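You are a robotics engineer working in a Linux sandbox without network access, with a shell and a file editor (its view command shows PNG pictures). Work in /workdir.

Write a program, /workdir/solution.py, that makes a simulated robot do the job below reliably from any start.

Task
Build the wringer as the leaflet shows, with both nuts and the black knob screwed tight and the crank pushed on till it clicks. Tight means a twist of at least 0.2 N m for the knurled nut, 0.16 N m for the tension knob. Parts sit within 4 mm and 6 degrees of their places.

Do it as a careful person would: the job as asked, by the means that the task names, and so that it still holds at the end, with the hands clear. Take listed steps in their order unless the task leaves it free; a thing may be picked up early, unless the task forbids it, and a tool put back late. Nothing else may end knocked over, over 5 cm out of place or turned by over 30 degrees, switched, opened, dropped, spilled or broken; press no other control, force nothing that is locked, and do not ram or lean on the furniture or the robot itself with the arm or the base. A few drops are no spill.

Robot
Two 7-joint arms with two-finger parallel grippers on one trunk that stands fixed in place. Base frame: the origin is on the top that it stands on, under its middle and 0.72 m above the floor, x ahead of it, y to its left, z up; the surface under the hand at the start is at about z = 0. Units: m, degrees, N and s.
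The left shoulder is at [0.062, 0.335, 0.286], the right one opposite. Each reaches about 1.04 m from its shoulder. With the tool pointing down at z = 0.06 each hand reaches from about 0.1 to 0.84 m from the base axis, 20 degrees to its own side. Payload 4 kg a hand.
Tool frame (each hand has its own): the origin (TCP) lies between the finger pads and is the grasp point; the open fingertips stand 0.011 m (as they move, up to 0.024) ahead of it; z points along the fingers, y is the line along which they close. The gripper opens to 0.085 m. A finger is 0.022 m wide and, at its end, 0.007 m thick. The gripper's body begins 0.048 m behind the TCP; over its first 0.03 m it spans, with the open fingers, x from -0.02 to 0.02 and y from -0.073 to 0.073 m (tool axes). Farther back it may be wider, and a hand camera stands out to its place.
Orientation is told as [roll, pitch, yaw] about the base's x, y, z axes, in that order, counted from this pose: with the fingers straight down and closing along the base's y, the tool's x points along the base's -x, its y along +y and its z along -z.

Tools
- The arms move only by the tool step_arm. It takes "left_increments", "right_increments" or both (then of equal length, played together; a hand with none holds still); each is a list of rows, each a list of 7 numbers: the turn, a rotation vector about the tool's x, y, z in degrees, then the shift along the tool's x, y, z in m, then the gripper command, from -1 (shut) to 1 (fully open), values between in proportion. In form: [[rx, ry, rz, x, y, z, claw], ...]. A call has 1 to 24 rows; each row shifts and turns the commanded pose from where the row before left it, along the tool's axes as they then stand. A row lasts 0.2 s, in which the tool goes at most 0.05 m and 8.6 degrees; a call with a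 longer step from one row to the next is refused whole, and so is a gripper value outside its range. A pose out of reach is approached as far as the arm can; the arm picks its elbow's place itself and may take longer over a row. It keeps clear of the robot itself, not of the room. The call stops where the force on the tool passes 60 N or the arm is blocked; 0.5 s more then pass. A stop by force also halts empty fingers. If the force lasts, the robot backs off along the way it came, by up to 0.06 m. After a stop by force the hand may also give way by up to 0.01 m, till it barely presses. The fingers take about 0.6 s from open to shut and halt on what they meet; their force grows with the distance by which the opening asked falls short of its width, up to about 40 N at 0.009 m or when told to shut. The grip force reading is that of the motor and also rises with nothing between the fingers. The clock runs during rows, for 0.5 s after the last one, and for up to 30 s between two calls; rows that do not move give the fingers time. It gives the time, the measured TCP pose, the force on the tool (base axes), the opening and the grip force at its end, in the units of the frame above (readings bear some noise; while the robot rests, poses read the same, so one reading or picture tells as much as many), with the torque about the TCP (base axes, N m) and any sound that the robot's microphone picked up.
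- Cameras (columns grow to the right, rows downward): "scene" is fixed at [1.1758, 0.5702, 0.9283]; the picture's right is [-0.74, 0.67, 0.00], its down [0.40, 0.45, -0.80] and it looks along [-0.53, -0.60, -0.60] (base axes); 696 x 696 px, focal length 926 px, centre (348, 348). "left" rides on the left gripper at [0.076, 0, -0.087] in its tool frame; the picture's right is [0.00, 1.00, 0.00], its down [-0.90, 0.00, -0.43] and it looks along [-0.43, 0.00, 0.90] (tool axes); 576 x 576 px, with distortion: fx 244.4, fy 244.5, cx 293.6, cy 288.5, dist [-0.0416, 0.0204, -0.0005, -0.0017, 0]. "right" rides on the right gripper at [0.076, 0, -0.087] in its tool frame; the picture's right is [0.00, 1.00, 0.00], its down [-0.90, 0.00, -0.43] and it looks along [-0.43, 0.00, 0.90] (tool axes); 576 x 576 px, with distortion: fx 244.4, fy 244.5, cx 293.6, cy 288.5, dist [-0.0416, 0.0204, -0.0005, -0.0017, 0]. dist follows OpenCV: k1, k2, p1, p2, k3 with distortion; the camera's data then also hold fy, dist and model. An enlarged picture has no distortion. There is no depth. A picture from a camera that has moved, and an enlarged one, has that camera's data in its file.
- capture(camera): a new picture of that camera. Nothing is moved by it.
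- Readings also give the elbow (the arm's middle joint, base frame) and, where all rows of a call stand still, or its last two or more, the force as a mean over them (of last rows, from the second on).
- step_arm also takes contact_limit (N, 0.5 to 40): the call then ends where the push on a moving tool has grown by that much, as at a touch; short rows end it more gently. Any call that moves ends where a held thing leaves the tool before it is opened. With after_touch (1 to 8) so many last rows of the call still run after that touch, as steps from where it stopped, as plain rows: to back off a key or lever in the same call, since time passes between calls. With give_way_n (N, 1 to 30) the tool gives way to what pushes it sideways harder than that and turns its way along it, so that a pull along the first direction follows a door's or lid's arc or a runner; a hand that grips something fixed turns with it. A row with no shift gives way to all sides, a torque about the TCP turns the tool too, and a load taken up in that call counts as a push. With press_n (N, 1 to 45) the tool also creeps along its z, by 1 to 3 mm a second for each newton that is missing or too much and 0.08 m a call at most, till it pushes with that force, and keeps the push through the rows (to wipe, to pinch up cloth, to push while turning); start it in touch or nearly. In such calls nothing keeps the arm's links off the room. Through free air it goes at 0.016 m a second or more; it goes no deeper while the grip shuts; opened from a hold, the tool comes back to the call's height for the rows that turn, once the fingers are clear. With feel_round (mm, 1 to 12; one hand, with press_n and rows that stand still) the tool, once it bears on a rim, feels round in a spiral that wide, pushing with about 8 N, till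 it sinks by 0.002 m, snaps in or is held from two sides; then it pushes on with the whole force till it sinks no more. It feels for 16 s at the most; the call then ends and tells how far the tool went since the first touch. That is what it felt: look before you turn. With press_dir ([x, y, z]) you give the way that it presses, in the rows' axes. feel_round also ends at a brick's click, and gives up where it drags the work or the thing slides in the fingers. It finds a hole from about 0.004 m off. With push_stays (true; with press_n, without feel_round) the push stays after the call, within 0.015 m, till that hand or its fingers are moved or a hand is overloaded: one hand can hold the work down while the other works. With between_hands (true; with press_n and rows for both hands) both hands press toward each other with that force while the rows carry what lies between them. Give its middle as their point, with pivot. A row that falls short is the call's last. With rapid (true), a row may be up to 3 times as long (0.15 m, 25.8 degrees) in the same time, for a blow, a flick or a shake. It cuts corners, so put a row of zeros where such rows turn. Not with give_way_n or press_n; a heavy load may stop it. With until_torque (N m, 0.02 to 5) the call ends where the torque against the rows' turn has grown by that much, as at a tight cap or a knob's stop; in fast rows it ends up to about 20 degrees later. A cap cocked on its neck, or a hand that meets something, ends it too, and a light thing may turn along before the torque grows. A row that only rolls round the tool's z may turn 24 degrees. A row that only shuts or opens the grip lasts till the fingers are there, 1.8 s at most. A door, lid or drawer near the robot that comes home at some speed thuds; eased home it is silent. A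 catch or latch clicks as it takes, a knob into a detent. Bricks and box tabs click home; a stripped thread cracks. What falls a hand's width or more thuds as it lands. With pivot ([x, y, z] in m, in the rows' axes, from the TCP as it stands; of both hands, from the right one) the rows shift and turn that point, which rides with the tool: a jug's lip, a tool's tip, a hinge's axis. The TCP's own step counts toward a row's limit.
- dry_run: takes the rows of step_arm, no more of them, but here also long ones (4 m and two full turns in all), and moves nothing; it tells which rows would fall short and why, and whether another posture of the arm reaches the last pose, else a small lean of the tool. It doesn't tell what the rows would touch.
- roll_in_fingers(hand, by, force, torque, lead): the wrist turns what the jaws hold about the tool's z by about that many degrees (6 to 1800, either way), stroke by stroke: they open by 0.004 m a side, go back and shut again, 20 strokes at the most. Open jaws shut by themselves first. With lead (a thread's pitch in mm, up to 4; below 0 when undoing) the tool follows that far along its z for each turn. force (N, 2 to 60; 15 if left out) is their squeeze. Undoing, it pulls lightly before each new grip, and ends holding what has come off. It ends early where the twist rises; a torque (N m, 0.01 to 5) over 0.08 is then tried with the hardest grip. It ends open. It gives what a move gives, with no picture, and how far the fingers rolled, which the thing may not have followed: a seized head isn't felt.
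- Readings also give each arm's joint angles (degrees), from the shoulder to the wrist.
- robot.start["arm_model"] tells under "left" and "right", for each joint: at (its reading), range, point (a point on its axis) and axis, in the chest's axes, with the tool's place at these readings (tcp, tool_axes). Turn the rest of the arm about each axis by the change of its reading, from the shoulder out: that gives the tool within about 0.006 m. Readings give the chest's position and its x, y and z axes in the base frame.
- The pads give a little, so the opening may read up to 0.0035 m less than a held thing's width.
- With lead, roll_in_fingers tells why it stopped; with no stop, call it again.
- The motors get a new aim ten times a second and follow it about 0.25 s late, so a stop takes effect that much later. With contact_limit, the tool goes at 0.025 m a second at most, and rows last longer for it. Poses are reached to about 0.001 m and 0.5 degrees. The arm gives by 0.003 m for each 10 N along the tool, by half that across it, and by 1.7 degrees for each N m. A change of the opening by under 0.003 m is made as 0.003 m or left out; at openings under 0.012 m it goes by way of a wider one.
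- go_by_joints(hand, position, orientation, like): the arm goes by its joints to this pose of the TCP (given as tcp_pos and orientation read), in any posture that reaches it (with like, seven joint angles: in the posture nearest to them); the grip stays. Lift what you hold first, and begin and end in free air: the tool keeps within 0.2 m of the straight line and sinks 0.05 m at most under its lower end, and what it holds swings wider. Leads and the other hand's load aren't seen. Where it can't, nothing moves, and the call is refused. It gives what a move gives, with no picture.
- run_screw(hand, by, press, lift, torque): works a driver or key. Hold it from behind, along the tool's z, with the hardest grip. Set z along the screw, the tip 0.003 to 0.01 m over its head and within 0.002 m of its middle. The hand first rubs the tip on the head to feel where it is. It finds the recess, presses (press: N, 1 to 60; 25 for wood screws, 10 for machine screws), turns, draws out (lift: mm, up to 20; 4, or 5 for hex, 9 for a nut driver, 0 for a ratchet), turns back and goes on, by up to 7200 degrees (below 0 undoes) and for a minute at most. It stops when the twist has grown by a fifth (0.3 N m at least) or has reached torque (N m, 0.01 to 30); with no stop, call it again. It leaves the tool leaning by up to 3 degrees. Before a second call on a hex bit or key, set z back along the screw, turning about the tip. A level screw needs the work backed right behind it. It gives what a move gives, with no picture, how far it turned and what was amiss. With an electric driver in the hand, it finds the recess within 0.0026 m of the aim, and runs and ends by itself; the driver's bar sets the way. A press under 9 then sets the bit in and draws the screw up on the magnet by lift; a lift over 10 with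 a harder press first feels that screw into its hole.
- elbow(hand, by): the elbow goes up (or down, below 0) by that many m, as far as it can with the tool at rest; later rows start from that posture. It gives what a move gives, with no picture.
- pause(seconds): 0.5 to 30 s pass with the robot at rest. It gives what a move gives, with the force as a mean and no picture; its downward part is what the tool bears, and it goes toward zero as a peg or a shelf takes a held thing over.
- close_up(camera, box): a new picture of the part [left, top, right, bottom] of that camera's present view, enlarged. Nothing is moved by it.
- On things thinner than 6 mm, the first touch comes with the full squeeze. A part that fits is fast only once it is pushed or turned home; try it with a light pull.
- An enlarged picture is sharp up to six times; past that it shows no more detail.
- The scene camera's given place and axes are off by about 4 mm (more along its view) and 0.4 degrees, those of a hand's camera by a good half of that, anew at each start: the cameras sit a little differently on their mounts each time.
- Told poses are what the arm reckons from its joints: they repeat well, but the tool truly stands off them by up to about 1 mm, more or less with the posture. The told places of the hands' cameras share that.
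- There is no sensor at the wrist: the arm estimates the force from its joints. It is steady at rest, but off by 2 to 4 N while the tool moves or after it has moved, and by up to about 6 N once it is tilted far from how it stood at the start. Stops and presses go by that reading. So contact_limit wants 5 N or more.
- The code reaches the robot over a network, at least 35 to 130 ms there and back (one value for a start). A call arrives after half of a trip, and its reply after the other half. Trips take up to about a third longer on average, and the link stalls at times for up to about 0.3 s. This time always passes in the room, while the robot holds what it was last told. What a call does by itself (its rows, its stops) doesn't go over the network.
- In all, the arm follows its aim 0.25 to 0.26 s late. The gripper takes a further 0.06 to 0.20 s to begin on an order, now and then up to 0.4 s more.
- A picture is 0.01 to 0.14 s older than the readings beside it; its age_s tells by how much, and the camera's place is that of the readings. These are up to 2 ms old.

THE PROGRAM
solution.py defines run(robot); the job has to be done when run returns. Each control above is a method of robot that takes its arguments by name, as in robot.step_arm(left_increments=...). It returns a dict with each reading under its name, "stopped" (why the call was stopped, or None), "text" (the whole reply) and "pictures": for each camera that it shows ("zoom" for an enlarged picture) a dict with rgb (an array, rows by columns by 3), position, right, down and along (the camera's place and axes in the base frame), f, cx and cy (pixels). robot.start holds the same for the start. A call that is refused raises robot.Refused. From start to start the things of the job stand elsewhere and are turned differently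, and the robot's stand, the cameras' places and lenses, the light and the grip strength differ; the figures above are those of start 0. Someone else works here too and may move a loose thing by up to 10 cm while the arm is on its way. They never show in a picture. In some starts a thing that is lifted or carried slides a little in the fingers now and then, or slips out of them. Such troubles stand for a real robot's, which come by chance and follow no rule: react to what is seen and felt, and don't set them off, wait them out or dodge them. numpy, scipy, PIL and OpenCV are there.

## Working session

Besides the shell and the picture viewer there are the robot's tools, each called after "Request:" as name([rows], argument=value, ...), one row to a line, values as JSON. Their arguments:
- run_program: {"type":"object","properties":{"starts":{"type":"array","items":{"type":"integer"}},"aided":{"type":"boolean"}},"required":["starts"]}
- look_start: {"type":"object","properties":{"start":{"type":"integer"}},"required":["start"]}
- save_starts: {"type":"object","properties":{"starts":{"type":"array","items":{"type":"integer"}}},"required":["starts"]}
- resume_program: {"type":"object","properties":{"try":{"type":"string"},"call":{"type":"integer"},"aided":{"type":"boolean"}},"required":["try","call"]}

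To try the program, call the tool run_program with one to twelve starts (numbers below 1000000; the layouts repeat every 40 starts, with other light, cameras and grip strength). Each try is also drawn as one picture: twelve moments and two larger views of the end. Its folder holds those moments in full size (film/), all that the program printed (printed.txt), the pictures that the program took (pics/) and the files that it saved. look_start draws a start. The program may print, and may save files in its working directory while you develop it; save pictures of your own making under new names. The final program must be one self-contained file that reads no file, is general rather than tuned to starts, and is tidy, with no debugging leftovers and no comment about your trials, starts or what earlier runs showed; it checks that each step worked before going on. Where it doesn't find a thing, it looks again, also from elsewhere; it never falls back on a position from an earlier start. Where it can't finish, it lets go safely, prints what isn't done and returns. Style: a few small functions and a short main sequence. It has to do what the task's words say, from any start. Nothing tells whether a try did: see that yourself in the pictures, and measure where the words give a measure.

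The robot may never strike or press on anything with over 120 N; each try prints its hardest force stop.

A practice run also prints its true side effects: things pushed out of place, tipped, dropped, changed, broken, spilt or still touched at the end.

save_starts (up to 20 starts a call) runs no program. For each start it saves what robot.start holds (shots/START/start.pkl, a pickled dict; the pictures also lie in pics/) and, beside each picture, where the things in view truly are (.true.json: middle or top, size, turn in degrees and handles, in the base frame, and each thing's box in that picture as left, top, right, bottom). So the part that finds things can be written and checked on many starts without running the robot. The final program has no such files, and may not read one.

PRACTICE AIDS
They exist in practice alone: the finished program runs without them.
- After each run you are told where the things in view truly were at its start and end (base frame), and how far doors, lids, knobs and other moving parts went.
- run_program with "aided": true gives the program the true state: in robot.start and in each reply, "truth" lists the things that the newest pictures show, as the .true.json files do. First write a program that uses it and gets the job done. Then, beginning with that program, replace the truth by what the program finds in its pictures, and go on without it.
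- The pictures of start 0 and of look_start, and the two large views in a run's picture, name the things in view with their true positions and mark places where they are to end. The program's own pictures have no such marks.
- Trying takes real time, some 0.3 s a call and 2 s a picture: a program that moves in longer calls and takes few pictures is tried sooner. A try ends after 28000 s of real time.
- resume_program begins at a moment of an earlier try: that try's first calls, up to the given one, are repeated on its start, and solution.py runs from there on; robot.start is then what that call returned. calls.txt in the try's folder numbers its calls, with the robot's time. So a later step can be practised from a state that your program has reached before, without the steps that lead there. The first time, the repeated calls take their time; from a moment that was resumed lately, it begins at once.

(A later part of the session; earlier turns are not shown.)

```bash
cd /workdir && cat src/50_arm.py src/60_plan.py
```

```text
# ---------------------------------------------------------------- moving a hand

ROW_SHIFT, ROW_TURN, MOST_ROWS = 45, 8, 24
HEADROOM, ALOFT = 30, 380
PARKED = {"left": shift(300, 520, ALOFT) @ turn(Z, 180) @ DOWN, "right": shift(480, -450, ALOFT + 20) @ turn(Z, 180) @ DOWN}


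class Mishap(Exception):
    """Something went otherwise than planned."""


@contextmanager
def one_try():
    """Report a mishap and go on to the next try."""
    try:
        yield
    except Mishap as mishap:
        print(f"Trying again: {mishap}.")


def between(start, goal, pace=ROW_SHIFT):
    """Poses a row apart on the straight way to the goal."""
    step = untwist(inverse(start) @ goal)
    count = int(max(np.linalg.norm(step[:3]) / pace, np.linalg.norm(step[3:]) / ROW_TURN)) + 1
    return [start @ twist(step * (i + 1) / count) for i in range(count)]


def coordinates(tool, side, roll=0.0):
    """Position, lean and heading of a pose; on the way between two such the wrist doesn't wind past its stop."""
    lean, wrist = swing(-Z, tool[:3, 2]), wrist_from_shoulder(tool, side)
    ahead = (inverse(lean) @ tool)[:3, 0]
    bearing, expected = np.degrees(np.arctan2((ahead[1], wrist[1]), (ahead[0], wrist[0]))) - (0, roll)
    return np.r_[tool[:3, 3], untwist(lean)[3:], expected + wrapped(bearing - expected)]


def pose_at(place):
    return twist(place[:6]) @ turn(Z, place[6] + 180) @ DOWN


def arched(line, points, bodies):
    """The corners of the lowest arch over a line of coordinates on which the hand's points clear all bodies."""
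    corners = [apply(at, shape.corners) for shape, at in bodies]
    low, high = np.array([c.min(0) for c in corners]) - HEADROOM, np.array([c.max(0) for c in corners]) + HEADROOM
    lifts = []
    for place in line:
        moved = apply(pose_at(place), points)[:, None]
        over = ((moved > low) & (moved < high))[..., :2].all(2)
        lifts.append(max(0, (over * (high - moved)[..., 2]).max()))
    tops = [0]
    while tops[-1] < len(line) - 1:
        last = tops[-1]
        tops.append(max(range(len(line) - 1, last, -1), key=lambda i: (lifts[i] - lifts[last]) / (i - last)))
    return [line[i] + lifts[i] * np.eye(7)[2] for i in tops]


class Hand:
    def __init__(self, robot, name):
        self.robot, self.name, self.side = robot, name, 1 if name == "left" else -1
        self.reply, self.command, self.load = robot.start, FULLY_OPEN, None
        self.lost, self.clicked, self.barred = False, False, []
        picture = robot.start["pictures"][name]
        self.f, self.centre = picture["f"], (picture["cx"], picture["cy"])
        self.mount, self.correction = inverse(self.pose) @ camera_pose(picture), np.eye(4)

    def reading(self, name):
        return np.array(self.reply[f"{self.name}_{name}"])

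    @property
    def pose(self):
        axes = Rotation.from_euler("xyz", self.reading("orientation"), degrees=True).as_matrix()
        return pose(1000 * self.reading("tcp_pos"), axes) @ DOWN

    @property
    def opening(self):
        return 1000 * self.reading("grip_width")

    def call(self, control, **arguments):
        """Use a control of the robot; tells why it was stopped, if it was."""
        try:
            self.reply = getattr(self.robot, control)(**arguments)
        except self.robot.Refused as refusal:
            raise Mishap(f"the robot refused ({refusal})") from refusal
        self.clicked |= "snap" in str(self.reply.get("heard"))
        self.lost = bool(self.load) and (self.opening < self.command + 1.5 or "left the tool" in (self.reply["stopped"] or ""))
        if self.lost:
            raise Mishap(f"the {self.load.kind.name} slipped out")
        return self.reply["stopped"]

    def follow(self, poses, **options):
        """Go through the poses, a row for each; False if the arm was stopped or fell short on the way."""
        poses = [row for a, b in zip([self.pose, *poses], poses) for row in between(a, b)]
        steps = [untwist(inverse(a) @ b) for a, b in zip([self.pose, *poses], poses)]
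        rows = [np.r_[step[3:], step[:3] / 1000, 2 * self.command / FULLY_OPEN - 1].tolist() for step in steps]
        return not any(self.call("step_arm", **{f"{self.name}_increments": rows[first:first + MOST_ROWS]}, **options)
                       or "out of reach" in self.reply["text"] for first in range(0, len(rows), MOST_ROWS))

    def move(self, goal, pace=ROW_SHIFT, **options):
        return self.follow(between(self.pose, goal, pace), **options)

    def grip(self, opening):
        self.command = float(np.clip(opening, 0, FULLY_OPEN))
        self.follow([self.pose])

    def is_near(self, goal, distance, degrees):
        return close(self.pose, goal, distance, degrees)

    def joints_for(self, tool):
        """The posture for a pose; None if it is out of reach or the arm has fallen short of such a pose before."""
        return None if any(close(tool, other, 90, 30) for other in self.barred) else posture(tool, self.side)

    def swing_to(self, goal):
        """Go by the joints, into the posture with the elbow up."""
        orientation = Rotation.from_matrix((goal @ DOWN)[:3, :3]).as_euler("xyz", degrees=True)
        self.call("go_by_joints", hand=self.name, position=(goal[:3, 3] / 1000).tolist(), orientation=orientation.tolist(),
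                  like=posture(goal, self.side).tolist())

    def route(self, goal, bodies):
        """Poses a row apart that lead up, over the bodies and down to the goal."""
        points = np.vstack([fingers(round(self.opening)).skin[::9], WRIST.corners]
                           + ([apply(self.load.at, self.load.kind.shape.skin[::5])] if self.load else []))
        start = coordinates(self.pose, self.side, self.side * self.reading("joint angles")[6])
        end = coordinates(goal, self.side)
        arch = arched(np.linspace(start, end, 25), points, bodies)
        corners, poses = [start, arch[0], *arch, arch[-1], end, end], []
        for a, b in zip(corners, corners[1:]):
            distance, degrees = np.linalg.norm((b - a)[:3]), np.linalg.norm((b - a)[3:6]) + abs(b - a)[6]
            count = int(max(distance / ROW_SHIFT, degrees / ROW_TURN)) + 1
            poses += [pose_at(place) for place in np.linspace(a, b, count + 1)[1:]]
        return poses

    def is_wound(self):
        """Whether the wrist has flipped over or the shoulder has swung round, which leaves little room to turn."""
        joints = self.reading("joint angles")
        return joints[5] < 0 or max(abs(joints[0]), abs(joints[4])) > 145

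    def park(self, bodies):
        """Go up and aside, and take the resting posture there."""
        for _ in range(3):
            if self.follow(self.route(PARKED[self.name], bodies)):
                break
        if self.pose[2, 3] > ALOFT - 80:
            self.swing_to(PARKED[self.name])

    def travel(self, goal, bodies):
        for attempt in range(3):
            if attempt == 2 or self.is_wound():
                self.park(bodies)
            if not self.follow(self.route(goal, bodies)) and self.reply["stopped"]:
                raise Mishap(f"the {self.name} arm was stopped on its way")
            joints, elbow_height = posture(self.pose, self.side), 1000 * self.reading("elbow")[2]
            if joints is not None and elbow_height < SHOULDER[2] + UPPER_ARM * np.cos(np.radians(joints[1])) - 40:
                self.call("elbow", hand=self.name, by=0.3)
            if self.is_near(goal, 12, 4) and (attempt or not self.is_wound()):
                return
        self.barred.append(goal)
        raise Mishap(f"the {self.name} arm fell short")

    def look(self, points):
        """An enlarged view of these points through the hand's camera."""
        seen = apply(inverse(self.pose @ self.mount @ self.correction), points)
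        pixels = np.clip(self.f * seen[:, :2] / np.maximum(seen[:, 2:], 20) + self.centre, 0, TILE)
        span = int(np.clip(np.ptp(pixels, axis=0).max() + 8, TILE / 6, TILE))
        corner = np.clip((pixels.min(0) + pixels.max(0) - span) / 2, 0, TILE - span).astype(int)
        size = span if span < 260 else span // 2 + 4
        offsets = sorted({0, span - size})
        boxes = [np.r_[corner + (u, v), corner + (u, v) + size].tolist() for v in offsets for u in offsets]
        tiles = [self.robot.close_up(camera=self.name, box=part)["pictures"]["zoom"] for part in boxes]
        return View(tiles, self.mount, self.correction, round(self.opening))

    def viewpoint(self, target, height, aside):
        """A pose in reach from which the camera faces the target."""
        outward = unit((target - SHOULDER * (1, self.side, 1)) * (1, 1, 0))
        for back in sorted(range(-200, 600, 20), key=abs):
            eye = target * (1, 1, 0) + height * Z + aside * np.cross(Z, outward) - back * outward
            tool = shift(*eye) @ swing((-0.09, 0, -1), target - eye) @ turn(Z, 180) @ DOWN @ shift(*-self.mount[:3, 3])
            if self.joints_for(tool) is not None:
                return tool
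        raise Mishap("there is no place to look from")

    def calibrate(self):
        """Find how the camera truly sits on the hand; False if its pads don't show well enough here."""
        view = self.look(apply(self.pose, PadEdges(self.opening).points))
        correction = camera_correction(view, self.opening)
        if correction is not None:
            self.correction = self.correction @ correction
        return correction is not None

# ---------------------------------------------------------------- choosing a grip

STAND_OFF, HOVER, RELEASE = 70, 22, 8
MOST_LEAN, RELAY, TOO_DEAR = 58, 10, 40


@dataclass
class Plan:
    """Grip the part, taken as its twin, with the fingers so wide, and bring it to the goal (in the frame's own frame)."""

    cost: float
    part: Part = None
    grip: Grip = None
    twin: np.ndarray = None
    opening: float = 0.0
    goal: np.ndarray = None
    seats: bool = False

    @property
    def tool(self):
        return self.part.at @ self.twin @ self.grip.at


def gap(shape, at, other, other_at):
    """How near the edges of one shape come to another, up to 20 mm."""
    points = apply(inverse(other_at) @ at, shape.skin)
    points = points[((points > other.corners.min(0) - 20) & (points < other.corners.max(0) + 20)).all(1)]
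    return min(other.distance(points).min(), 20) if len(points) else 20


def clearance(tool, opening, bodies):
    """How near the hand comes to the table or to any of the bodies."""
    least = 20
    for shape in (fingers(round(opening)), WRIST):
        middle = apply(tool, shape.middle)
        near = [(other, at) for other, at in bodies if other.distance(apply(inverse(at), middle[None]))[0] < shape.radius + 20]
        least = min(least, lowest(shape, tool),
                    *(gap(shape, tool, other, at) for other, at in near), *(gap(other, at, shape, tool) for other, at in near))
    return least


def crowding(stations, bodies):
    """The cost of passing close to things at these (pose, opening) stations."""
    least = 20
    for tool, opening in stations:
        least = min(least, clearance(tool, opening, bodies))
        if least < -2:
            return np.inf
    return (max(0, 4 - least) / 2) ** 2


def lean(tool):
    return np.degrees(np.arccos(np.clip(-tool[..., 2, 2], -1, 1)))


def strain(tools, hand):
    """The cost for the arm of the first pose, provided that it reaches them all."""
    postures = [hand.joints_for(tool) for tool in tools]
    if any(joints is None for joints in postures):
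        return np.inf
    bend, roll = postures[0][3], abs(postures[0][6]) / 130
    return 0.1 + (lean(tools[0]) / 20) ** 2 + roll ** 4 + 0.1 * roll + (max(0, bend - 130) / 7) ** 2


def cheapest(options, rest_of_cost):
    """The (cost, item) that costs least, from (least possible cost, item) options; the rest is worked out only as needed."""
    chosen = (np.inf, None)
    for least, item in sorted(options, key=lambda option: option[0]):
        if least >= min(chosen[0], TOO_DEAR):
            break
        cost = least + rest_of_cost(item)
        chosen = (cost, item) if cost < chosen[0] else chosen
    return chosen


def way_to_take(kind, at, grip, bodies, hand):
    """The cost of closing a grip on a part that lies at a pose, and the twin and opening to do it with."""
    def cost_of(option):
        tool, opening = at @ option[0] @ grip.at, option[1]
        coming = [(tool @ shift(z=-back), opening) for back in (0, 15, 40, STAND_OFF)]
        lifting = [(shift(z=rise) @ tool, grip.width) for rise in (0, 30, 90)]
        return crowding(coming, bodies + [(kind.shape, at)]) + crowding(lifting, bodies)

    options = []
    for twin in kind.twins:
        tool = at @ twin @ grip.at
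        if lean(tool) < MOST_LEAN:
            cost = strain([tool, tool @ shift(z=-STAND_OFF), shift(z=60) @ tool], hand)
            options += [(cost + extra, (twin, min(grip.width + room, FULLY_OPEN))) for room, extra in ((17, 0), (9, 0.7))]
    return cheapest(options, cost_of)


def way_to_leave(goals, grip, way, entry, most_lean, bodies, hand):
    """The cost of bringing a gripped part in along its way to the best of the goals, and which of them that is."""
    def cost_of(index):
        tool = goals[index] @ grip.at
        coming = [(pose(-way * rise) @ tool, grip.width) for rise in np.arange(0, entry + HOVER, 20)]
        return crowding([(tool @ shift(z=-back), grip.width + RELEASE) for back in (0, 15, 40)] + coming, bodies)

    tools = [goal @ grip.at for goal in goals]
    return cheapest([(strain([tool, pose(-way * (entry + HOVER)) @ tool], hand), index)
                     for index, tool in enumerate(tools) if lean(tool) < most_lean], cost_of)


def obstacles(bench, without):
    return bench.bodies(without) + [(KEEP_OUT, bench.board)]


def free_spot(bench, part, hand):
    """A spot on the kit board with room round it, in easy reach."""
    spots = apply(bench.board, [(x, y, 9) for x in range(-30, 210, 15) for y in range(-385, 390, 15)])
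    taken = np.vstack([apply(at, shape.skin[::3])[:, :2] for shape, at in bench.standing(part)])
    room = cKDTree(taken).query(spots[:, :2])[0]
    from_frame = np.linalg.norm(spots - bench.frame[:3, 3], axis=1)
    span = np.linalg.norm((spots - SHOULDER * (1, hand.side, 1))[:, :2], axis=1)
    merit = np.minimum(room, part.kind.shape.radius + 45) + np.minimum(from_frame, 270) / 2 - np.abs(span - 520) / 12
    return spots[np.where(room > min(part.kind.shape.radius + 12, room.max() - 1), merit, -np.inf).argmax()]


def lying_places(bench, part, ups, hand):
    """The poses, all round, in which a part can lie at a free spot with one of these directions upward."""
    shape, spot = part.kind.shape, free_spot(bench, part, hand)
    places = [pose(spot - apply(rest, shape.middle) * (1, 1, 0) - Z * lowest(shape, rest)) @ rest
              for rest in sum(resting(*ups, step=30), [])]
    return [at for at in places if all(min(gap(shape, at, *other), gap(*other, shape, at)) > 3 for other in bench.standing(part))]


def bite(basis, points, aside, depth):
    """The grip that takes so much of a solid's points between the pads, or None if they wouldn't bear squarely on it."""
    points = points[np.abs(points[:, 0] - aside) < 11]
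    if not len(points):
        return None
    tip = points[:, 2].min() + depth
    points = points[points[:, 2] < tip]
    low, high = points[:, 1].min(), points[:, 1].max()
    faces = np.array([points[np.abs(points[:, 1] - side) < 1].mean(0) for side in (low, high)])
    (x, y, z), width = faces.mean(0), high - low
    if not 6 < width < 70 or np.ptp(faces[:, ::2], axis=0).max() > 3 or abs(x - aside) > 7 or z > tip - 2.5:
        return None
    return Grip(basis @ shift(aside, y, tip - fingertip(width)), width, 15 / (tip - z) + np.hypot(x, z) / 20 + abs(x - aside) / 4)


def makeshift_grips(bench, part, hand):
    """The easiest grips on any two opposite faces of a part as it lies, good enough to lift it out of a tight corner."""
    shape, at, grips = part.kind.shape, part.kind.squarest(part.at), []
    lattice = np.stack(np.meshgrid(*np.linspace(shape.corners.min(0), shape.corners.max(0), 45).T), -1).reshape(-1, 3)
    solid = lattice[shape.distance(lattice) < 0.4]
    for across in (X, Y, Z):
        for centred in pinches(solid.mean(0), across, 0, fingertip(0), range(-180, 180, 15)):
            if lean(at @ centred.at) < MOST_LEAN:
                points = apply(inverse(centred.at), solid)
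                grips += [bite(centred.at, points, aside, depth) for aside in range(-60, 61, 6) for depth in (7, 11, 16, 26)]
    kind, bodies = replace(part.kind, twins=[np.eye(4)]), obstacles(bench, part)
    return sorted(filter(None, grips), key=lambda grip: grip.cost + way_to_take(kind, at, grip, bodies, hand)[0])[:40]


def cheapest_path(costs, weigh):
    """The nodes on the way from the first node to the last; costs holds hopes, which weigh(a, b) corrects as needed."""
    weighed = set()
    while True:
        totals, before = dijkstra(costs, indices=0, return_predecessors=True)
        path = [len(costs) - 1]
        while path[0] > 0:
            path.insert(0, before[path[0]])
        if path[0] < 0:
            return np.inf, []
        fresh = [edge for edge in zip(path, path[1:]) if edge not in weighed]
        if not fresh:
            return totals[-1], path
        weighed.add(fresh[0])
        costs[fresh[0]] = weigh(*fresh[0])


def plan_step(bench, step, seat, part, hand, makeshifts=()):
    """The first move of the easiest series that brings a part to its seat, if need be by laying it down in between;
    the makeshift grips serve only to take it from where it lies and lay it down."""
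    kind, bodies, grips = part.kind, obstacles(bench, part), [*step.grips, *makeshifts]
    up_now = (kind.squarest(part.at) if makeshifts else part.at)[2, :3]
    ups = [*kind.ups] + [up_now] * all(angle(up, up_now) > 10 for up in kind.ups)
    places = [part.at] + lying_places(bench, part, ups, hand) + [bench.board @ at for at in step.rack]
    nodes, choices = [*places, *grips, None], {}
    ends = {index: ([at], -Z, 0, MOST_LEAN, RELAY) for index, at in enumerate(places) if index}
    seats = [bench.frame @ seat @ leeway for leeway in step.leeway]
    ends[len(nodes) - 1] = (seats, bench.frame[:3, :3] @ step.way, step.entry, step.lean, 0)

    def hope(poses, most_lean):
        leans = lean(np.array(poses)[:, None] @ np.array([grip.at for grip in grips])).min(0)
        return np.where(leans < most_lean, (leans / 20) ** 2 + 0.5, np.inf)

    def weigh(a, b):
        if a < len(places):
            cost, choices[a, b] = way_to_take(kind, nodes[a], nodes[b], bodies, hand)
            return cost + nodes[b].cost
        goals, way, entry, most_lean, extra = ends[b]
        cost, choices[a, b] = way_to_leave(goals, nodes[a], way, entry, most_lean, bodies, hand)
        return cost + extra

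    costs = np.full((len(nodes), len(nodes)), np.inf)
    held, makeshift = slice(len(places), -1), slice(len(places) + len(step.grips), -1)
    for index, at in enumerate(places):
        costs[index, held] = hope(at @ np.array(kind.twins), MOST_LEAN) + [grip.cost for grip in grips]
    for index, (goals, _, _, most_lean, extra) in ends.items():
        costs[held, index] = hope(goals, most_lean) + extra
    costs[1:, makeshift] = costs[makeshift, -1] = np.inf
    cost, path = cheapest_path(costs, weigh)
    if not path:
        return Plan(cost)
    goal = ends[path[2]][0][choices[path[1], path[2]]]
    return Plan(cost, part, nodes[path[1]], *choices[0, path[1]], inverse(bench.frame) @ goal, len(path) == 3)
```

```bash
cd /workdir && cat src/70_job.py
```

```text
# ---------------------------------------------------------------- taking a part and bringing it to its place

IN_HAND = (1.5, 1, 3, 1, 5, 1)
TOUCH = 8
TRIES = 12


def around(shape, at, margin):
    return apply(at, box(*zip(shape.corners.min(0) - margin, shape.corners.max(0) + margin)))


def inspect(hand, bench, plan):
    """Look at a loose part from beside and from behind the planned grip and note how it lies; False if it has moved."""
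    part, behind, bodies = plan.part, plan.tool @ shift(z=-STAND_OFF), obstacles(bench, None)
    beside = max((behind @ shift(x, y, -35) for x, y in ((0, 60), (0, -60), (50, 0), (-50, 0))),
                 key=lambda tool: (hand.joints_for(tool) is not None, clearance(tool, plan.opening, bodies)))
    views, shape, others = [], part.kind.shape, bench.standing(part)
    for tool in (beside, behind):
        hand.travel(tool, bench.bodies())
        views.append(hand.look(around(shape, part.at, 14)))
    found = polished(part.kind, fit(shape, part.at, views, others), views, others)
    if found.share < SURE:
        anew = bench.search(part.kind, views, apply(part.at, shape.middle), 60 + shape.radius, part)
        found = best([found, anew] if anew else [found])
    if found.share < LIKELY:
        bench.forget(part)
        raise Mishap(f"the {part.kind.name} is no longer where it was")
    moved = apply(found.at, shape.middle) - apply(part.at, shape.middle)
    part.at = found.at
    return np.linalg.norm(moved) < 10


def close_on(hand, tool, width, squeeze=np.inf):
    """Come down the tool's axis, feeling for anything in the way, and shut the fingers on a thing so wide."""
    reached = hand.move(tool @ shift(z=-12), 10, contact_limit=TOUCH)
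    reached = reached and hand.follow([tool @ shift(z=-back) for back in (9, 6, 3, 0)], contact_limit=TOUCH)
    if reached or hand.is_near(tool, 3, 3):
        hand.grip(width - squeeze)
        if abs(hand.opening - width) < min(5.5, squeeze - 1.5):
            return
        hand.grip(max(width, hand.opening) + 15)
    hand.move(hand.pose @ shift(z=-40), 20)
    raise Mishap("the fingers did not close on the part")


def take(hand, bench, plan):
    behind = plan.tool @ shift(z=-STAND_OFF)
    hand.command = plan.opening
    if hand.is_near(behind, 15, 12):
        hand.move(behind)
    else:
        hand.travel(behind, bench.bodies())
    close_on(hand, plan.tool, plan.grip.width, plan.part.kind.squeeze)
    bench.loose.remove(plan.part)
    held = inverse(hand.pose) @ plan.part.at @ plan.twin
    hand.load = Part(plan.part.kind, shift(y=(inverse(plan.grip.at) - held)[1, 3]) @ held, plan.grip.width)
    hand.move(shift(z=25) @ hand.pose, 9)


def track_frame(bench, views, others=()):
    """Follow the frame if it has shifted; a real jump has to be borne out by many edges."""
    shape = BRIDGED_FRAME if bench.is_bridged() else FRAME
    others = [*others] + [body for body in bench.standing() if body[0] not in (FRAME, BRIDGE)]
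    found = fit(shape, level(bench.frame), views, others, (2, 2, 0.8, 0.05, 0.05, 0.5))
    if found.share < LIKELY:
        found = shaken(shape, found, views, others, (9, 9, 0.8, 0.05, 0.05, 3), np.eye(3))
    if found.share > LIKELY and (found.merit > 1 or close(found.at, bench.frame, 4, 2)):
        bench.frame = found.at


def tip_offset(bench, step, goal, view, others):
    """How far across the way in the tip that a part goes onto stands from its seat."""
    name, tip, play = step.onto
    host = min((part for part in bench.fitted if part.kind.name == name), key=lambda part: np.linalg.norm((part.at - goal)[:3, 3]))
    found = fit(host.kind.shape, bench.frame @ host.at, [view], others + bench.standing(host), play)
    if found.share > LIKELY:
        host.at = inverse(bench.frame) @ found.at
    offset = apply(host.at, tip) - goal[:3, 3]
    return np.clip(offset - step.way * (offset @ step.way), -3, 3)


def sight(hand, bench, step, goal):
    """Look at the held part and the frame in one picture; returns the tool's pose with the part at its goal."""
    load, shape = hand.load, hand.load.kind.shape
    mouth = bench.frame @ pose(-step.way * step.entry) @ goal
    places = ((hand.pose @ load.at, 10), (mouth, 30), (bench.frame @ goal, 0))
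    view = hand.look(np.vstack([around(shape, at, margin) for at, margin in places]))
    axes = view.tool[:3, :3]
    held = fit(shape, view.tool @ load.at, [view], [], IN_HAND, axes)
    slid = shaken(shape, held, [view], [], (8, 1, 8, 1, 12, 1), axes)
    held = slid if slid.evidence > 1.17 * held.evidence else held
    if held.share > LIKELY:
        load.at = inverse(view.tool) @ held.at
    others = [(shape, view.tool @ load.at)]
    track_frame(bench, [view], others)
    if step.onto:
        goal = pose(tip_offset(bench, step, goal, view, others)) @ goal
    return bench.frame @ goal @ inverse(load.at)


def aim(hand, bench, step, goal, back):
    """Sight the held part on its goal, once more if that takes a real move; returns the tool's pose at the goal."""
    seated = sight(hand, bench, step, goal)
    if hand.is_near(back @ seated, 7, 5):
        return seated
    if np.isinf(strain([seated, back @ seated], hand) + crowding([(seated, hand.load.width)], obstacles(bench, None))):
        raise Mishap(f"the {step.kind.name} has slid too far in the fingers")
    hand.move(back @ seated, 10, contact_limit=TOUCH)
    return sight(hand, bench, step, goal)


def slide_in(hand, seated, way, entry):
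    """Bring the held part along its way till it touches; returns how far short of its seat that leaves it."""
    def short():
        return (seated - hand.pose)[:3, 3] @ way

    def push(limit):
        hand.follow([pose(-way * rise) @ seated for rise in np.arange(short() - 2, -5, -3)], contact_limit=limit)

    if hand.move(pose(-way * (entry + 6)) @ seated, 8, contact_limit=TOUCH):
        push(TOUCH)
    if entry and 3 < short() < entry + 5:
        hand.follow([hand.pose] * 4, press_n=12, feel_round=3, press_dir=(way @ hand.pose[:3, :3]).tolist())
        if 3 < short():
            push(TOUCH + 4)
    return short()


def deliver(hand, bench, step, goal):
    """Carry the held part to a goal (the frame's own frame) and let it go there; returns where that was."""
    way = bench.frame[:3, :3] @ step.way
    back = pose(-way * (step.entry + HOVER))
    hand.travel(back @ bench.frame @ goal @ inverse(hand.load.at), bench.bodies())
    for allowed in (3, 4, 5, 6):
        seated = aim(hand, bench, step, goal, back)
        if -7 < slide_in(hand, seated, way, step.entry) < (min(step.entry * 0.6, allowed) if step.entry else 3 * allowed):
            break
        hand.move(back @ seated, 10)
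    else:
        raise Mishap(f"the {step.kind.name} would not go in")
    load, hand.load = hand.load, None
    at = hand.pose @ load.at
    hand.grip(load.width + RELEASE)
    hand.move(hand.pose @ shift(z=-40), 10, contact_limit=15)
    hand.move(shift(z=max(25, step.entry)) @ hand.pose)
    return at


def set_down(hand, bench, goal):
    kind = hand.load.kind
    bench.loose.append(Part(kind, deliver(hand, bench, Step(kind, [goal], 0, []), goal)))


def put_aside(hand, bench):
    """Lay the held part down on a free spot."""
    load, grip = hand.load, Grip(inverse(hand.load.at), hand.load.width, 0)
    for ups in (load.kind.ups, [(hand.pose @ load.at)[2, :3]]):
        rests = lying_places(bench, load, ups, hand)
        _, index = way_to_leave(rests, grip, -Z, 0, MOST_LEAN, obstacles(bench, None), hand)
        if index is not None:
            return set_down(hand, bench, inverse(bench.frame) @ rests[index])
    raise Mishap(f"there is no room to lay the {load.kind.name} down")


def seen_near(hand, bench, kind, seats, slack, without=None):
    """Look for a part at any of these seats, from more places if in doubt; returns its fit and how far off it lies."""
    def judge(views):
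        others, results = bench.standing(without), []
        for seat in bench.frame @ np.array(seats):
            found = fit(shape, seat, views, others, (2, 2, 2, 3, 3, 3))
            found = shaken(shape, found, views, others) if len(views) > 1 else found
            moved = apply(found.at, shape.corners) - apply(seat, shape.corners)
            results.append((found, max(np.abs(moved[:, 2]).max(), np.linalg.norm(moved.mean(0)))))
        return max(results, key=lambda result: result[0].merit)

    shape, spot = kind.shape, apply(bench.frame @ seats[0], kind.shape.middle)
    found, off = judge([hand.look(around(shape, bench.frame @ seats[0], 25))])
    if found.share < SURE or off > slack:
        views = two_views(hand, bench, spot, 430, shape.radius + 40, (-90, 90))
        track_frame(bench, views)
        found, off = judge(views)
    return found, off


def is_seated(hand, bench, step, seat, left_at):
    """Whether a part that left the fingers at this pose now sits in its seat; if not, it is noted as loose or missing."""
    bench.last_seen[step.kind] = apply(left_at, step.kind.shape.middle)
    from_seat = inverse(bench.frame @ seat) @ left_at
    if np.linalg.norm(from_seat[:2, 3]) > 30:
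        return False
    seat = seat @ heading(from_seat) if step.pitch else seat
    found, off = seen_near(hand, bench, step.kind, [seat], step.slack)
    if found.share > LIKELY and off < step.slack:
        bench.fitted.append(Part(step.kind, seat))
        return True
    if found.share > SURE:
        bench.loose.append(Part(step.kind, found.at))
    raise Mishap(f"the {step.kind.name} is not in its seat")


def choose(hand, bench, step, seat, parts):
    plan = min((plan_step(bench, step, seat, part, hand) for part in parts), key=lambda plan: plan.cost)
    if plan.cost == np.inf:
        plan = plan_step(bench, step, seat, parts[0], hand, makeshift_grips(bench, parts[0], hand))
    if plan.cost == np.inf:
        bench.forget(parts[0])
        raise Mishap(f"there is no way to grip the {step.kind.name}")
    return plan


def bring(hand, bench, step, seat):
    """Take a part of the step's kind to its seat, or to a better place to start from; True if it is seated."""
    if step.kind in bench.missing():
        hand.command = FULLY_OPEN
        look_for(hand, bench, step.kind)
    plan = choose(hand, bench, step, seat, [part for part in bench.loose if part.kind is step.kind])
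    hand.command = min(plan.opening + 15, FULLY_OPEN)
    if not inspect(hand, bench, plan):
        return False
    plan = choose(hand, bench, step, seat, [plan.part])
    take(hand, bench, plan)
    if plan.seats:
        return is_seated(hand, bench, step, seat, deliver(hand, bench, step, plan.goal))
    set_down(hand, bench, plan.goal)
    return False


def fit_part(hand, bench, step, seat, tries=TRIES):
    for _ in range(tries):
        with one_try():
            if hand.lost:
                left_at, hand.load, hand.lost = hand.pose @ hand.load.at, None, False
                if is_seated(hand, bench, step, seat, left_at):
                    return
            if hand.load:
                put_aside(hand, bench)
                track_frame(bench, two_views(hand, bench, bench.frame[:3, 3] + 100 * Z, 430, 200))
            if bring(hand, bench, step, seat):
                return
    raise Mishap(f"the {step.kind.name} could not be fitted")


def stow_knob(hand, bench):
    """Stand the knob in its holder if it lies where it could roll off the table; False if that has to wait for room."""
    knob = next((part for part in bench.loose if part.kind is STOW.kind), None)
    if knob is None or not 30 < angle(knob.at[:3, 2], Z) < 150:
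        return True
    if plan_step(bench, STOW, STOW.seats[0], knob, hand).cost > 30:
        return False
    with suppress(Mishap):
        fit_part(hand, bench, STOW, STOW.seats[0], tries=5)
        bench.loose.append(Part(STOW.kind, bench.frame @ bench.fitted.pop().at))
    return True


# ---------------------------------------------------------------- tightening, and the crank's click

THREAD_TURNS, TIGHT = 6, 0.32


def grip_fitted(hand, bench, part, grips, twins):
    """Shut the fingers on a fitted part with the easiest of the grips."""
    at, bodies = bench.frame @ part.at, obstacles(bench, part)
    options = [(*way_to_take(replace(part.kind, twins=twins), at, grip, bodies, hand), grip) for grip in grips]
    _, choice, grip = min(options, key=lambda option: option[0] + option[2].cost)
    if choice is None:
        raise Mishap(f"the {part.kind.name} is out of reach")
    tool, hand.command = at @ choice[0] @ grip.at, choice[1]
    hand.travel(tool @ shift(z=-45), bench.bodies())
    close_on(hand, tool, grip.width)
    return grip


def wind(hand, bench, step, part):
    """Turn a threaded part till the twist has twice in a row risen to tight; False if it doesn't."""
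    grip = grip_fitted(hand, bench, part, [grip for grip in step.grips if lean(grip.at) < 1], part.kind.twins)
    tight = 0
    for _ in range(7):
        stopped = hand.call("roll_in_fingers", hand=hand.name, by=1800, lead=step.pitch, torque=TIGHT)
        tight = tight + 1 if "torque asked for" in (stopped or "") else 0
        if tight == 2:
            break
    hand.grip(grip.width + 15)
    hand.move(shift(z=50) @ hand.pose)
    return tight == 2


def screw_down(hand, bench, step):
    """Turn the part that was fitted last till it is tight and seen to be home."""
    part = bench.fitted[-1]
    homes = [shift(z=-THREAD_TURNS * step.pitch) @ part.at @ turn(Z, spin) for spin in range(0, 60, 12)]
    for _ in range(3):
        tight = False
        with one_try():
            tight = wind(hand, bench, step, part)
        with one_try():
            found, off = seen_near(hand, bench, part.kind, homes, 3, part)
            if found.share > LIKELY:
                seen = inverse(bench.frame) @ found.at
                part.at = shift(*part.at[:2, 3], seen[2, 3]) @ heading(seen)
            if tight and off < 3:
                return
    raise Mishap(f"the {part.kind.name} did not come tight")


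def poke(hand, bench, part, point, way):
    """The easiest pose in which the shut fingertips touch a point of a part, to push it along a way."""
    options, bodies = [], obstacles(bench, part)
    for tilt, aside, roll in itertools.product(range(25, 76, 10), (0, -20, 20), range(0, 360, 90)):
        axes = turn(Z, aside) @ turn(np.cross(-Z, way), tilt) @ turn(Z, roll) @ DOWN
        pads = apply(axes, np.vstack(fingers(0).pieces[:2]))
        tool = pose(point - pads[pads @ way > (pads @ way).max() - 1.5].mean(0)) @ axes
        if np.isfinite(strain([tool, pose(-30 * way) @ tool, shift(z=200) @ tool], hand)):
            options.append((abs(tilt - 55) / 15 + abs(aside) / 15 + (hand.joints_for(tool)[6] / 130) ** 4, tool))
    _, tool = cheapest(options, lambda tool: crowding([(tool, 0), (pose(-30 * way) @ tool, 0)], bodies))
    if tool is None:
        raise Mishap(f"the {part.kind.name} is out of reach")
    return tool


def push_crank(left, right, bench):
    """Hold the wringer by its bridge with one hand and push the crank with the other, harder and harder till it clicks."""
    crank, bridge = bench.fitted[-1], next(part for part in bench.fitted if part.kind.name == "bridge")
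    way = -bench.frame[:3, 1]
    tool = poke(left, bench, crank, apply(bench.frame @ crank.at, (0, 25.6, 0)), way)
    grip_fitted(right, bench, bridge, pinches((0, -65, 7), X, 60, 7, NEAR_UPRIGHT), [np.eye(4)])
    try:
        left.command = 0
        left.travel(pose(-30 * way) @ tool, bench.bodies())
        left.move(pose(5 * way) @ tool, 5, contact_limit=TOUCH)
        for force in (15, 25, 35, 45):
            if not left.clicked:
                left.follow([left.pose] * 8, press_n=force, press_dir=(way @ left.pose[:3, :3]).tolist())
        if not left.clicked:
            left.move(pose(16 * way) @ tool, 1)
        left.move(pose(-30 * way) @ tool, 10)
    finally:
        right.grip(FULLY_OPEN)
        right.move(right.pose @ shift(z=-60), 15)


def click_crank(left, right, bench):
    for _ in range(3):
        if not (left.clicked or right.clicked):
            with one_try():
                push_crank(left, right, bench)
    if not (left.clicked or right.clicked):
        raise Mishap("the crank did not click")


# ---------------------------------------------------------------- the job

def make_room(left, right):
    for hand in (left, right):
        hand.move(shift(z=max(0, ALOFT - hand.pose[2, 3])) @ hand.pose)
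    left.swing_to(PARKED["left"])


def assemble(left, right, bench, todo):
    stowed = False
    while todo:
        stowed = stowed or stow_knob(right, bench)
        step, seat = todo[0]
        right.clicked = False
        fit_part(right, bench, step, seat)
        if step.pitch:
            screw_down(right, bench, step)
        if step.kind.name == "crank":
            click_crank(left, right, bench)
        todo.pop(0)


def withdraw(hand, bench):
    """Lay down whatever is still held, and take the hand out of the way."""
    with suppress(Mishap):
        if hand.load and not hand.lost:
            put_aside(hand, bench)
    with suppress(Mishap):
        hand.load = None
        hand.park(bench.bodies())


def run(robot):
    left, right, bench = Hand(robot, "left"), Hand(robot, "right"), Bench()
    todo = [(step, seat) for step in LEAFLET for seat in step.seats]
    try:
        make_room(left, right)
        take_stock(right, bench)
        assemble(left, right, bench, todo)
    except Mishap as mishap:
        print(f"Stopped: {mishap}. Not done: {', '.join(step.kind.name for step, _ in todo)}.")
    for hand in (left, right):
        withdraw(hand, bench)
```

```bash
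cd /workdir && cat dev/stress.py dev/trace.py; grep -c MAKESHIFT runs/027_*/log.txt; grep -v '^   \[\|^   look' runs/027_start33015/log.txt | cut -c1-220 | tail -90
```

```text
# ================================================================ DEV STRESS: drop small parts once, then force a makeshift grip
class S: step=None;drop=False;force=False;part=None
if '29027' not in os.getcwd():
    import zlib
    RNG=np.random.default_rng(zlib.crc32(os.getcwd().encode()))
    _fp2=fit_part
    def fit_part(hand,bench,step,seat,**k):
        S.step=step;S.force=False
        S.drop=step is not STOW and RNG.random()<{'fork':.6,'block':.6,'nut':.4,'knob':1,'crank':1}.get(step.kind.name,0)
        S.force=step.kind.name in('buffer','bridge','bar') and RNG.random()<.25
        _fp2(hand,bench,step,seat,**k)
    _take2=take
    def take(hand,bench,plan):
        if plan.grip not in S.step.grips:P('  MAKESHIFT take',f'w{plan.grip.width:.0f} c{plan.grip.cost:.1f}','forced' if S.force else 'NATURAL')
        S.force=False
        _take2(hand,bench,plan)
        if S.drop:
            S.drop=False;S.force=True
            hand.move(shift(z=35)@hand.pose);hand.move(shift(RNG.uniform(-25,5) if plan.part.kind.name!='crank' else RNG.uniform(5,35),RNG.uniform(0,15))@hand.pose)
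            load,hand.load=hand.load,None;hand.grip(70);hand.load,hand.lost=load,True;P('  DEV DROP');raise Mishap('dev drop')
    _ps2=plan_step
    def plan_step(bench,step,seat,part,*a):
        S.part=part;return _ps2(bench,step,seat,part,*a)
    _wt2=way_to_take
    def way_to_take(kind,at,grip,*a):
        if S.force and at is S.part.at and grip in S.step.grips:return np.inf,None
        return _wt2(kind,at,grip,*a)

# ================================================================ DEV TRACE (not part of the final program)
import pickle,time,os,sys
cv2.setNumThreads(1)
np.set_printoptions(precision=1,suppress=True,linewidth=200)
class T: calls=0;looks=0;bench=None;hands=None;truth={};t0=time.time();tag=''
def P(*a):
    with open('log.txt','a') as f:print(*a,file=f)
def brief(t):return f"{t[:3,3]} {Rotation.from_matrix(t[:3,:3]).as_euler('xyz',degrees=True)}"
def state(b):return dict(board=b.board,frame=b.frame,last_seen={k.name:v for k,v in b.last_seen.items()},loose=[(p.kind.name,p.at) for p in b.loose],fitted=[(p.kind.name,p.at) for p in b.fitted])
class Spy:
    def __init__(s,robot):s.r=robot;s.start=robot.start;s.Refused=robot.Refused;s.tiles=[]
    def __getattr__(s,name):
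        def f(**k):
            r=getattr(s.r,name)(**k);T.calls+=1
            if 'truth' in r:
                tr=r['truth'];T.truth=tr['things'] if isinstance(tr,dict) else tr
            if name=='close_up':
                s.tiles.append({a:b for a,b in r['pictures']['zoom'].items() if a!='rgb'}|{'call':T.calls});return r
            h=k.get('hand') or ('left' if 'left_increments' in k else 'right')
            o={a:(len(b) if a.endswith('increments') else b) for a,b in k.items() if a not in('hand','position','orientation','like','press_dir')}
            extra=[l for l in r['text'].split('\n') if not l.startswith(('left_','right_','chest','time','left joints','right joints','truth','stopped','heard')) and l.strip()]
            P(f"   [{T.calls}] {r['time']:.1f} {name[:5]} {h[0]} {list(o.values()) if len(o)==1 else o} p{np.array(r[h+'_tcp_pos'])*1000} o{r[h+'_orientation']} F{r[h+'_force']} w{r[h+'_grip_width']*1000:.1f} j{np.array(r[h+'_joint angles']).round().astype(int)}",('STOP '+r['stopped'][:90]) if r['stopped'] else '',('HEARD '+str(r['heard'])) if r.get('heard') else '',' | '.join(extra)[:260])
            return r
        return f
_look=Hand.look
def look(self,points):
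    self.robot.tiles=[];v=_look(self,points);T.looks+=1
    rec=dict(n=T.looks,tag=T.tag,tiles=self.robot.tiles,mount=self.mount,correction=self.correction,opening=round(self.opening),truth=T.truth,state=state(T.bench),load=self.load and (self.load.kind.name,self.load.at))
    with open('looks.pkl','ab') as f:pickle.dump(rec,f)
    P(f'   look #{T.looks} {T.tag} f={v.f:.0f} calls {rec["tiles"][0]["call"]}..');return v
Hand.look=look
def traced(name,show=lambda r,*a:''):
    g=globals()[name]
    def f(*a,**k):
        old=T.tag;T.tag=name;t=time.process_time()
        try:r=g(*a,**k)
        except Mishap as m:P(f'  {name} MISHAP: {m}');raise
        finally:T.tag=old
        P(f'  {name} ({time.process_time()-t:.1f}s)',show(r,*a));return r
    globals()[name]=f
NAMES={'fork':'bearing fork','block':'pressure block','buffer':'rubber buffer','bar':'pressure bar','bridge':'bridge plate','nut':'knurled nut','knob':'tension knob'}
def versus(kind,at,truth=None):
    c=apply(at,kind.shape.middle);tr=[x for x in (truth or T.truth) if x['name']==NAMES.get(kind.name,kind.name)]
    if not tr:return ''
    x=min(tr,key=lambda x:np.linalg.norm(np.array(x['centre'])*1000-c))
    return f"err{c-np.array(x['centre'])*1000} tilt {angle(at[:3,2],Z):.1f}/{x['tilt']}"
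def showfit(kind,f):return f'{kind.name} none' if not f else f'{kind.name} {f.share:.2f}/{f.amount:.0f} {brief(f.at)} {versus(kind,f.at)}'
traced('find',lambda r,k,*a:showfit(k,r))
_bench=Bench.__init__
def bench_init(self):_bench(self);T.bench=self
Bench.__init__=bench_init
runs/027_start29027/log.txt:0
runs/027_start31023/log.txt:7
runs/027_start32024/log.txt:7
runs/027_start33015/log.txt:6
runs/027_start34031/log.txt:6
runs/027_start35008/log.txt:2
runs/027_start36016/log.txt:5
  look_for (22.5s) 
  choose (0.2s) bar cost 3.0 seats True w 26 open 43 lean 19/20 part [ 469.5 -296.5   94.9] [39.3 -2.  38.7] goal [ -0.   0. 179.] [0. 0. 0.]
    shaken 0.77->0.77/43
  inspect (1.4s) [ 469.1 -296.7   94.8] [ -39.4   -6.6 -134.2] err[-0.8 -0.2 -0.2] tilt 39.9/39
  choose (0.2s) bar cost 3.1 seats True w 26 open 43 lean 20/20 part [ 469.1 -296.7   94.8] [ -39.4   -6.6 -134.2] goal [ -0.   0. 179.] [0. 0. 0.]
  take (0.1s) held-vs-plan [-0.6  0.1  0.1] [0.2 0.  0.2]
    shaken 0.87->0.87/17
  track_frame (0.1s) 0.72/35 [ 399.2 -330.6   -0.3] [-0.   0.  -0.1]
  sight (0.5s) held change (tool axes) [-1.3  0.3 -1. ] [ 0.1  0.1 -0.4] seated [ 399.5 -346.5  199.5] [179.8 -19.9 -90.3] err[-0.9  1.9  2.1] tilt 0.1/2
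  slide_in (0.1s) SHORT 2.9 off [-2.6  0.7  2.9]
  deliver (0.6s) 
  seen_near (0.4s) bar 0.85/20 OFF 2.9 vs seat [-1.6 -1.1  1.1] [ 0.6 -1.6  0. ] err[ 0.5 -0.7  0.9] tilt 1.7/1
  is_seated (0.4s) 
== STEP 10 bridge call 769 wall 1854 cpu 489
  choose (16.3s) bridge cost 14.8 seats False w 60.0 open 77.0 lean 0/0 part [ 483.8 -715.7   16.9] [  0.   -0.  -90.2] goal [194.8 184.1   9.3] [  0.    0.  -89.9]
    shaken 0.85->0.85/59
  inspect (1.2s) [ 483.8 -715.3   16.8] [ -0.    0.  -90.1] err[-1.2 -0.3 -0.2] tilt 0.0/0
  choose (13.5s) bridge cost 14.8 seats False w 60.0 open 77.0 lean 0/0 part [ 483.8 -715.3   16.8] [ -0.    0.  -90.1] goal [194.8 184.1   9.3] [  0.    0.  -89.9]
  MAKESHIFT take w60 c2.8 forced
  take (0.0s) held-vs-plan [ 0.2 -0.   0.2] [-0.1 -0.  -0.3]
    shaken 0.88->0.88/16
  track_frame (0.1s) 0.54/3 [ 397.8 -330.6    0.3] [-0.  -0.  -0.1]
  sight (0.5s) held change (tool axes) [ 0.6  0.  -0.8] [-0.1 -0.1 -0. ] seated [ 592.1 -146.8   31.2] [-179.8   -0.1   -0.3] err[ 0.3 -0.1  0.9] tilt 0.3/0
  slide_in (0.0s) SHORT -0.0 off [ 0.3  0.5 -0. ]
  deliver (0.5s) 
  choose (0.2s) bridge cost 1.5 seats True w 60 open 77 lean 0/0 part [ 593.2 -146.3    9.6] [  0.   -0.  -90.3] goal [ -0.   0. 199.] [0. 0. 0.]
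    shaken 0.80->0.80/58
  inspect (1.1s) [ 592.2 -146.6    8.4] [ -0.    0.  -90.4] err[-0.8 -0.6 -0.6] tilt 0.0/0
  choose (0.4s) bridge cost 1.8 seats True w 60 open 77 lean 0/0 part [ 592.2 -146.6    8.4] [ -0.    0.  -90.4] goal [ -0.   0. 199.] [0. 0. 0.]
  take (0.0s) held-vs-plan [-0.4 -0.1  0.1] [-0.4  0.   0.2]
    shaken 0.76->0.76/19
  track_frame (0.1s) 0.00/1 [ 397.8 -330.6    0.3] [-0.  -0.  -0.1]
  sight (0.5s) held change (tool axes) [ 0.6  0.  -0.5] [ 0.2 -0.1 -0.1] seated [ 397.8 -350.4  221.6] [-179.8   -0.1  -89.9] err[-0.5 -0.9  0.3] tilt 0.3/0
  slide_in (0.0s) SHORT -0.3 off [ 0.2 -0.5 -0.3]
  deliver (0.6s) 
  seen_near (0.4s) bridge 0.89/25 OFF 1.5 vs seat [ 1.1 -0.1 -1. ] [-0.2 -0.1  0. ] err[-0.1 -0.7 -0.6] tilt 0.2/0
  is_seated (0.4s) 
== STEP 11 nut call 824 wall 1978 cpu 523
  choose (0.5s) nut cost 0.2 seats True w 27 open 44 lean 4/0 part [486.1  21.7  10.2] [-3.6 -1.  -2.4] goal [  23. -125.  219.] [  0.   0. -15.]
    shaken 0.89->0.89/42
  inspect (0.6s) [485.3  23.1   8.1] [ -0.    0.  175.7] err[-0.7 -0.9 -1.4] tilt 0.0/0
  choose (0.1s) nut cost 0.2 seats True w 27 open 44 lean 0/0 part [485.3  23.1   8.1] [ -0.    0.  175.7] goal [  23. -125.  219.] [  0.   0. -15.]
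  take (0.0s) held-vs-plan [-0.2 -0.   0.5] [-0.  -0.1  0.1]
    shaken 0.84->0.84/21
  track_frame (0.0s) 0.62/19 [ 399.6 -330.7    0.1] [-0.   0.  -0.1]
  sight (0.1s) held change (tool axes) [-0.9 -0.   1.4] [ 0.2  1.8 -0.2] seated [ 424.2 -456.1  250.9] [179.8   1.7 -15.2] err[-1.5 -0.3 -2.5] tilt 1.8/0
  slide_in (0.0s) SHORT -2.5 off [-1.   0.8 -2.5]
  deliver (0.2s) 
  seen_near (0.1s) nut 0.84/22 OFF 3.3 vs seat [-1.   0.1 -2.7] [-0.1 -2.5  1. ] err[-0.9 -0.2 -2.1] tilt 2.6/0
  is_seated (0.1s) 
  track_frame (0.2s) 0.65/45 [ 398.9 -331.3    0.2] [-0.  0. -0.]
    shaken 0.90->0.90/42
    shaken 0.89->0.89/42
    shaken 0.88->0.88/42
    shaken 0.89->0.89/42
    shaken 0.89->0.89/42
  seen_near (0.8s) nut 0.90/42 OFF 1.1 vs seat [ 0.1  0.4 -0.8] [-0.2 -1.2  1.1] err[ 0.1 -0.9 -0.1] tilt 1.2/0
  screw_down (1.3s) 
== STEP 12 nut call 859 wall 2434 cpu 526
  choose (0.3s) nut cost 3.7 seats True w 27 open 44 lean 13/30 part [550.3 105.8   4.2] [ 1.4 41.6 92.5] goal [-23. 125. 219.] [  0.   0. -15.]
    shaken 0.84->0.84/39
  inspect (0.5s) [550.1 106.9   3.5] [ -2.2 -38.5 -86.1] err[ 0.  -1.4 -0.7] tilt 38.5/38
  choose (0.2s) nut cost 3.2 seats True w 27 open 44 lean 9/30 part [550.1 106.9   3.5] [ -2.2 -38.5 -86.1] goal [-23. 125. 219.] [  0.   0. 165.]
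  take (0.0s) held-vs-plan [ 0.7 -0.   0.2] [ 0.  -0.1 -0.2]
  deliver MISHAP: the robot refused (it found no way there; nothing moved)
  deliver MISHAP: the robot refused (it found no way there; nothing moved)
  put_aside MISHAP: the robot refused (it found no way there; nothing moved)
  deliver MISHAP: the robot refused (it found no way there; nothing moved)
  put_aside MISHAP: the robot refused (it found no way there; nothing moved)
  deliver MISHAP: the robot refused (it found no way there; nothing moved)
  put_aside MISHAP: the robot refused (it found no way there; nothing moved)
  deliver MISHAP: the robot refused (it found no way there; nothing moved)
  put_aside MISHAP: the robot refused (it found no way there; nothing moved)
  deliver MISHAP: the robot refused (it found no way there; nothing moved)
  put_aside MISHAP: the robot refused (it found no way there; nothing moved)
  deliver MISHAP: the robot refused (it found no way there; nothing moved)
  put_aside MISHAP: the robot refused (it found no way there; nothing moved)
  deliver MISHAP: the robot refused (it found no way there; nothing moved)
  put_aside MISHAP: the robot refused (it found no way there; nothing moved)
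  deliver MISHAP: the robot refused (it found no way there; nothing moved)
  put_aside MISHAP: the robot refused (it found no way there; nothing moved)
  deliver MISHAP: the robot refused (it found no way there; nothing moved)
  put_aside MISHAP: the robot refused (it found no way there; nothing moved)
  deliver MISHAP: the robot refused (it found no way there; nothing moved)
  put_aside MISHAP: the robot refused (it found no way there; nothing moved)
  deliver MISHAP: the robot refused (it found no way there; nothing moved)
  put_aside MISHAP: the robot refused (it found no way there; nothing moved)
  deliver MISHAP: the robot refused (it found no way there; nothing moved)
  put_aside MISHAP: the robot refused (it found no way there; nothing moved)
END wall 2716 cpu 530
```

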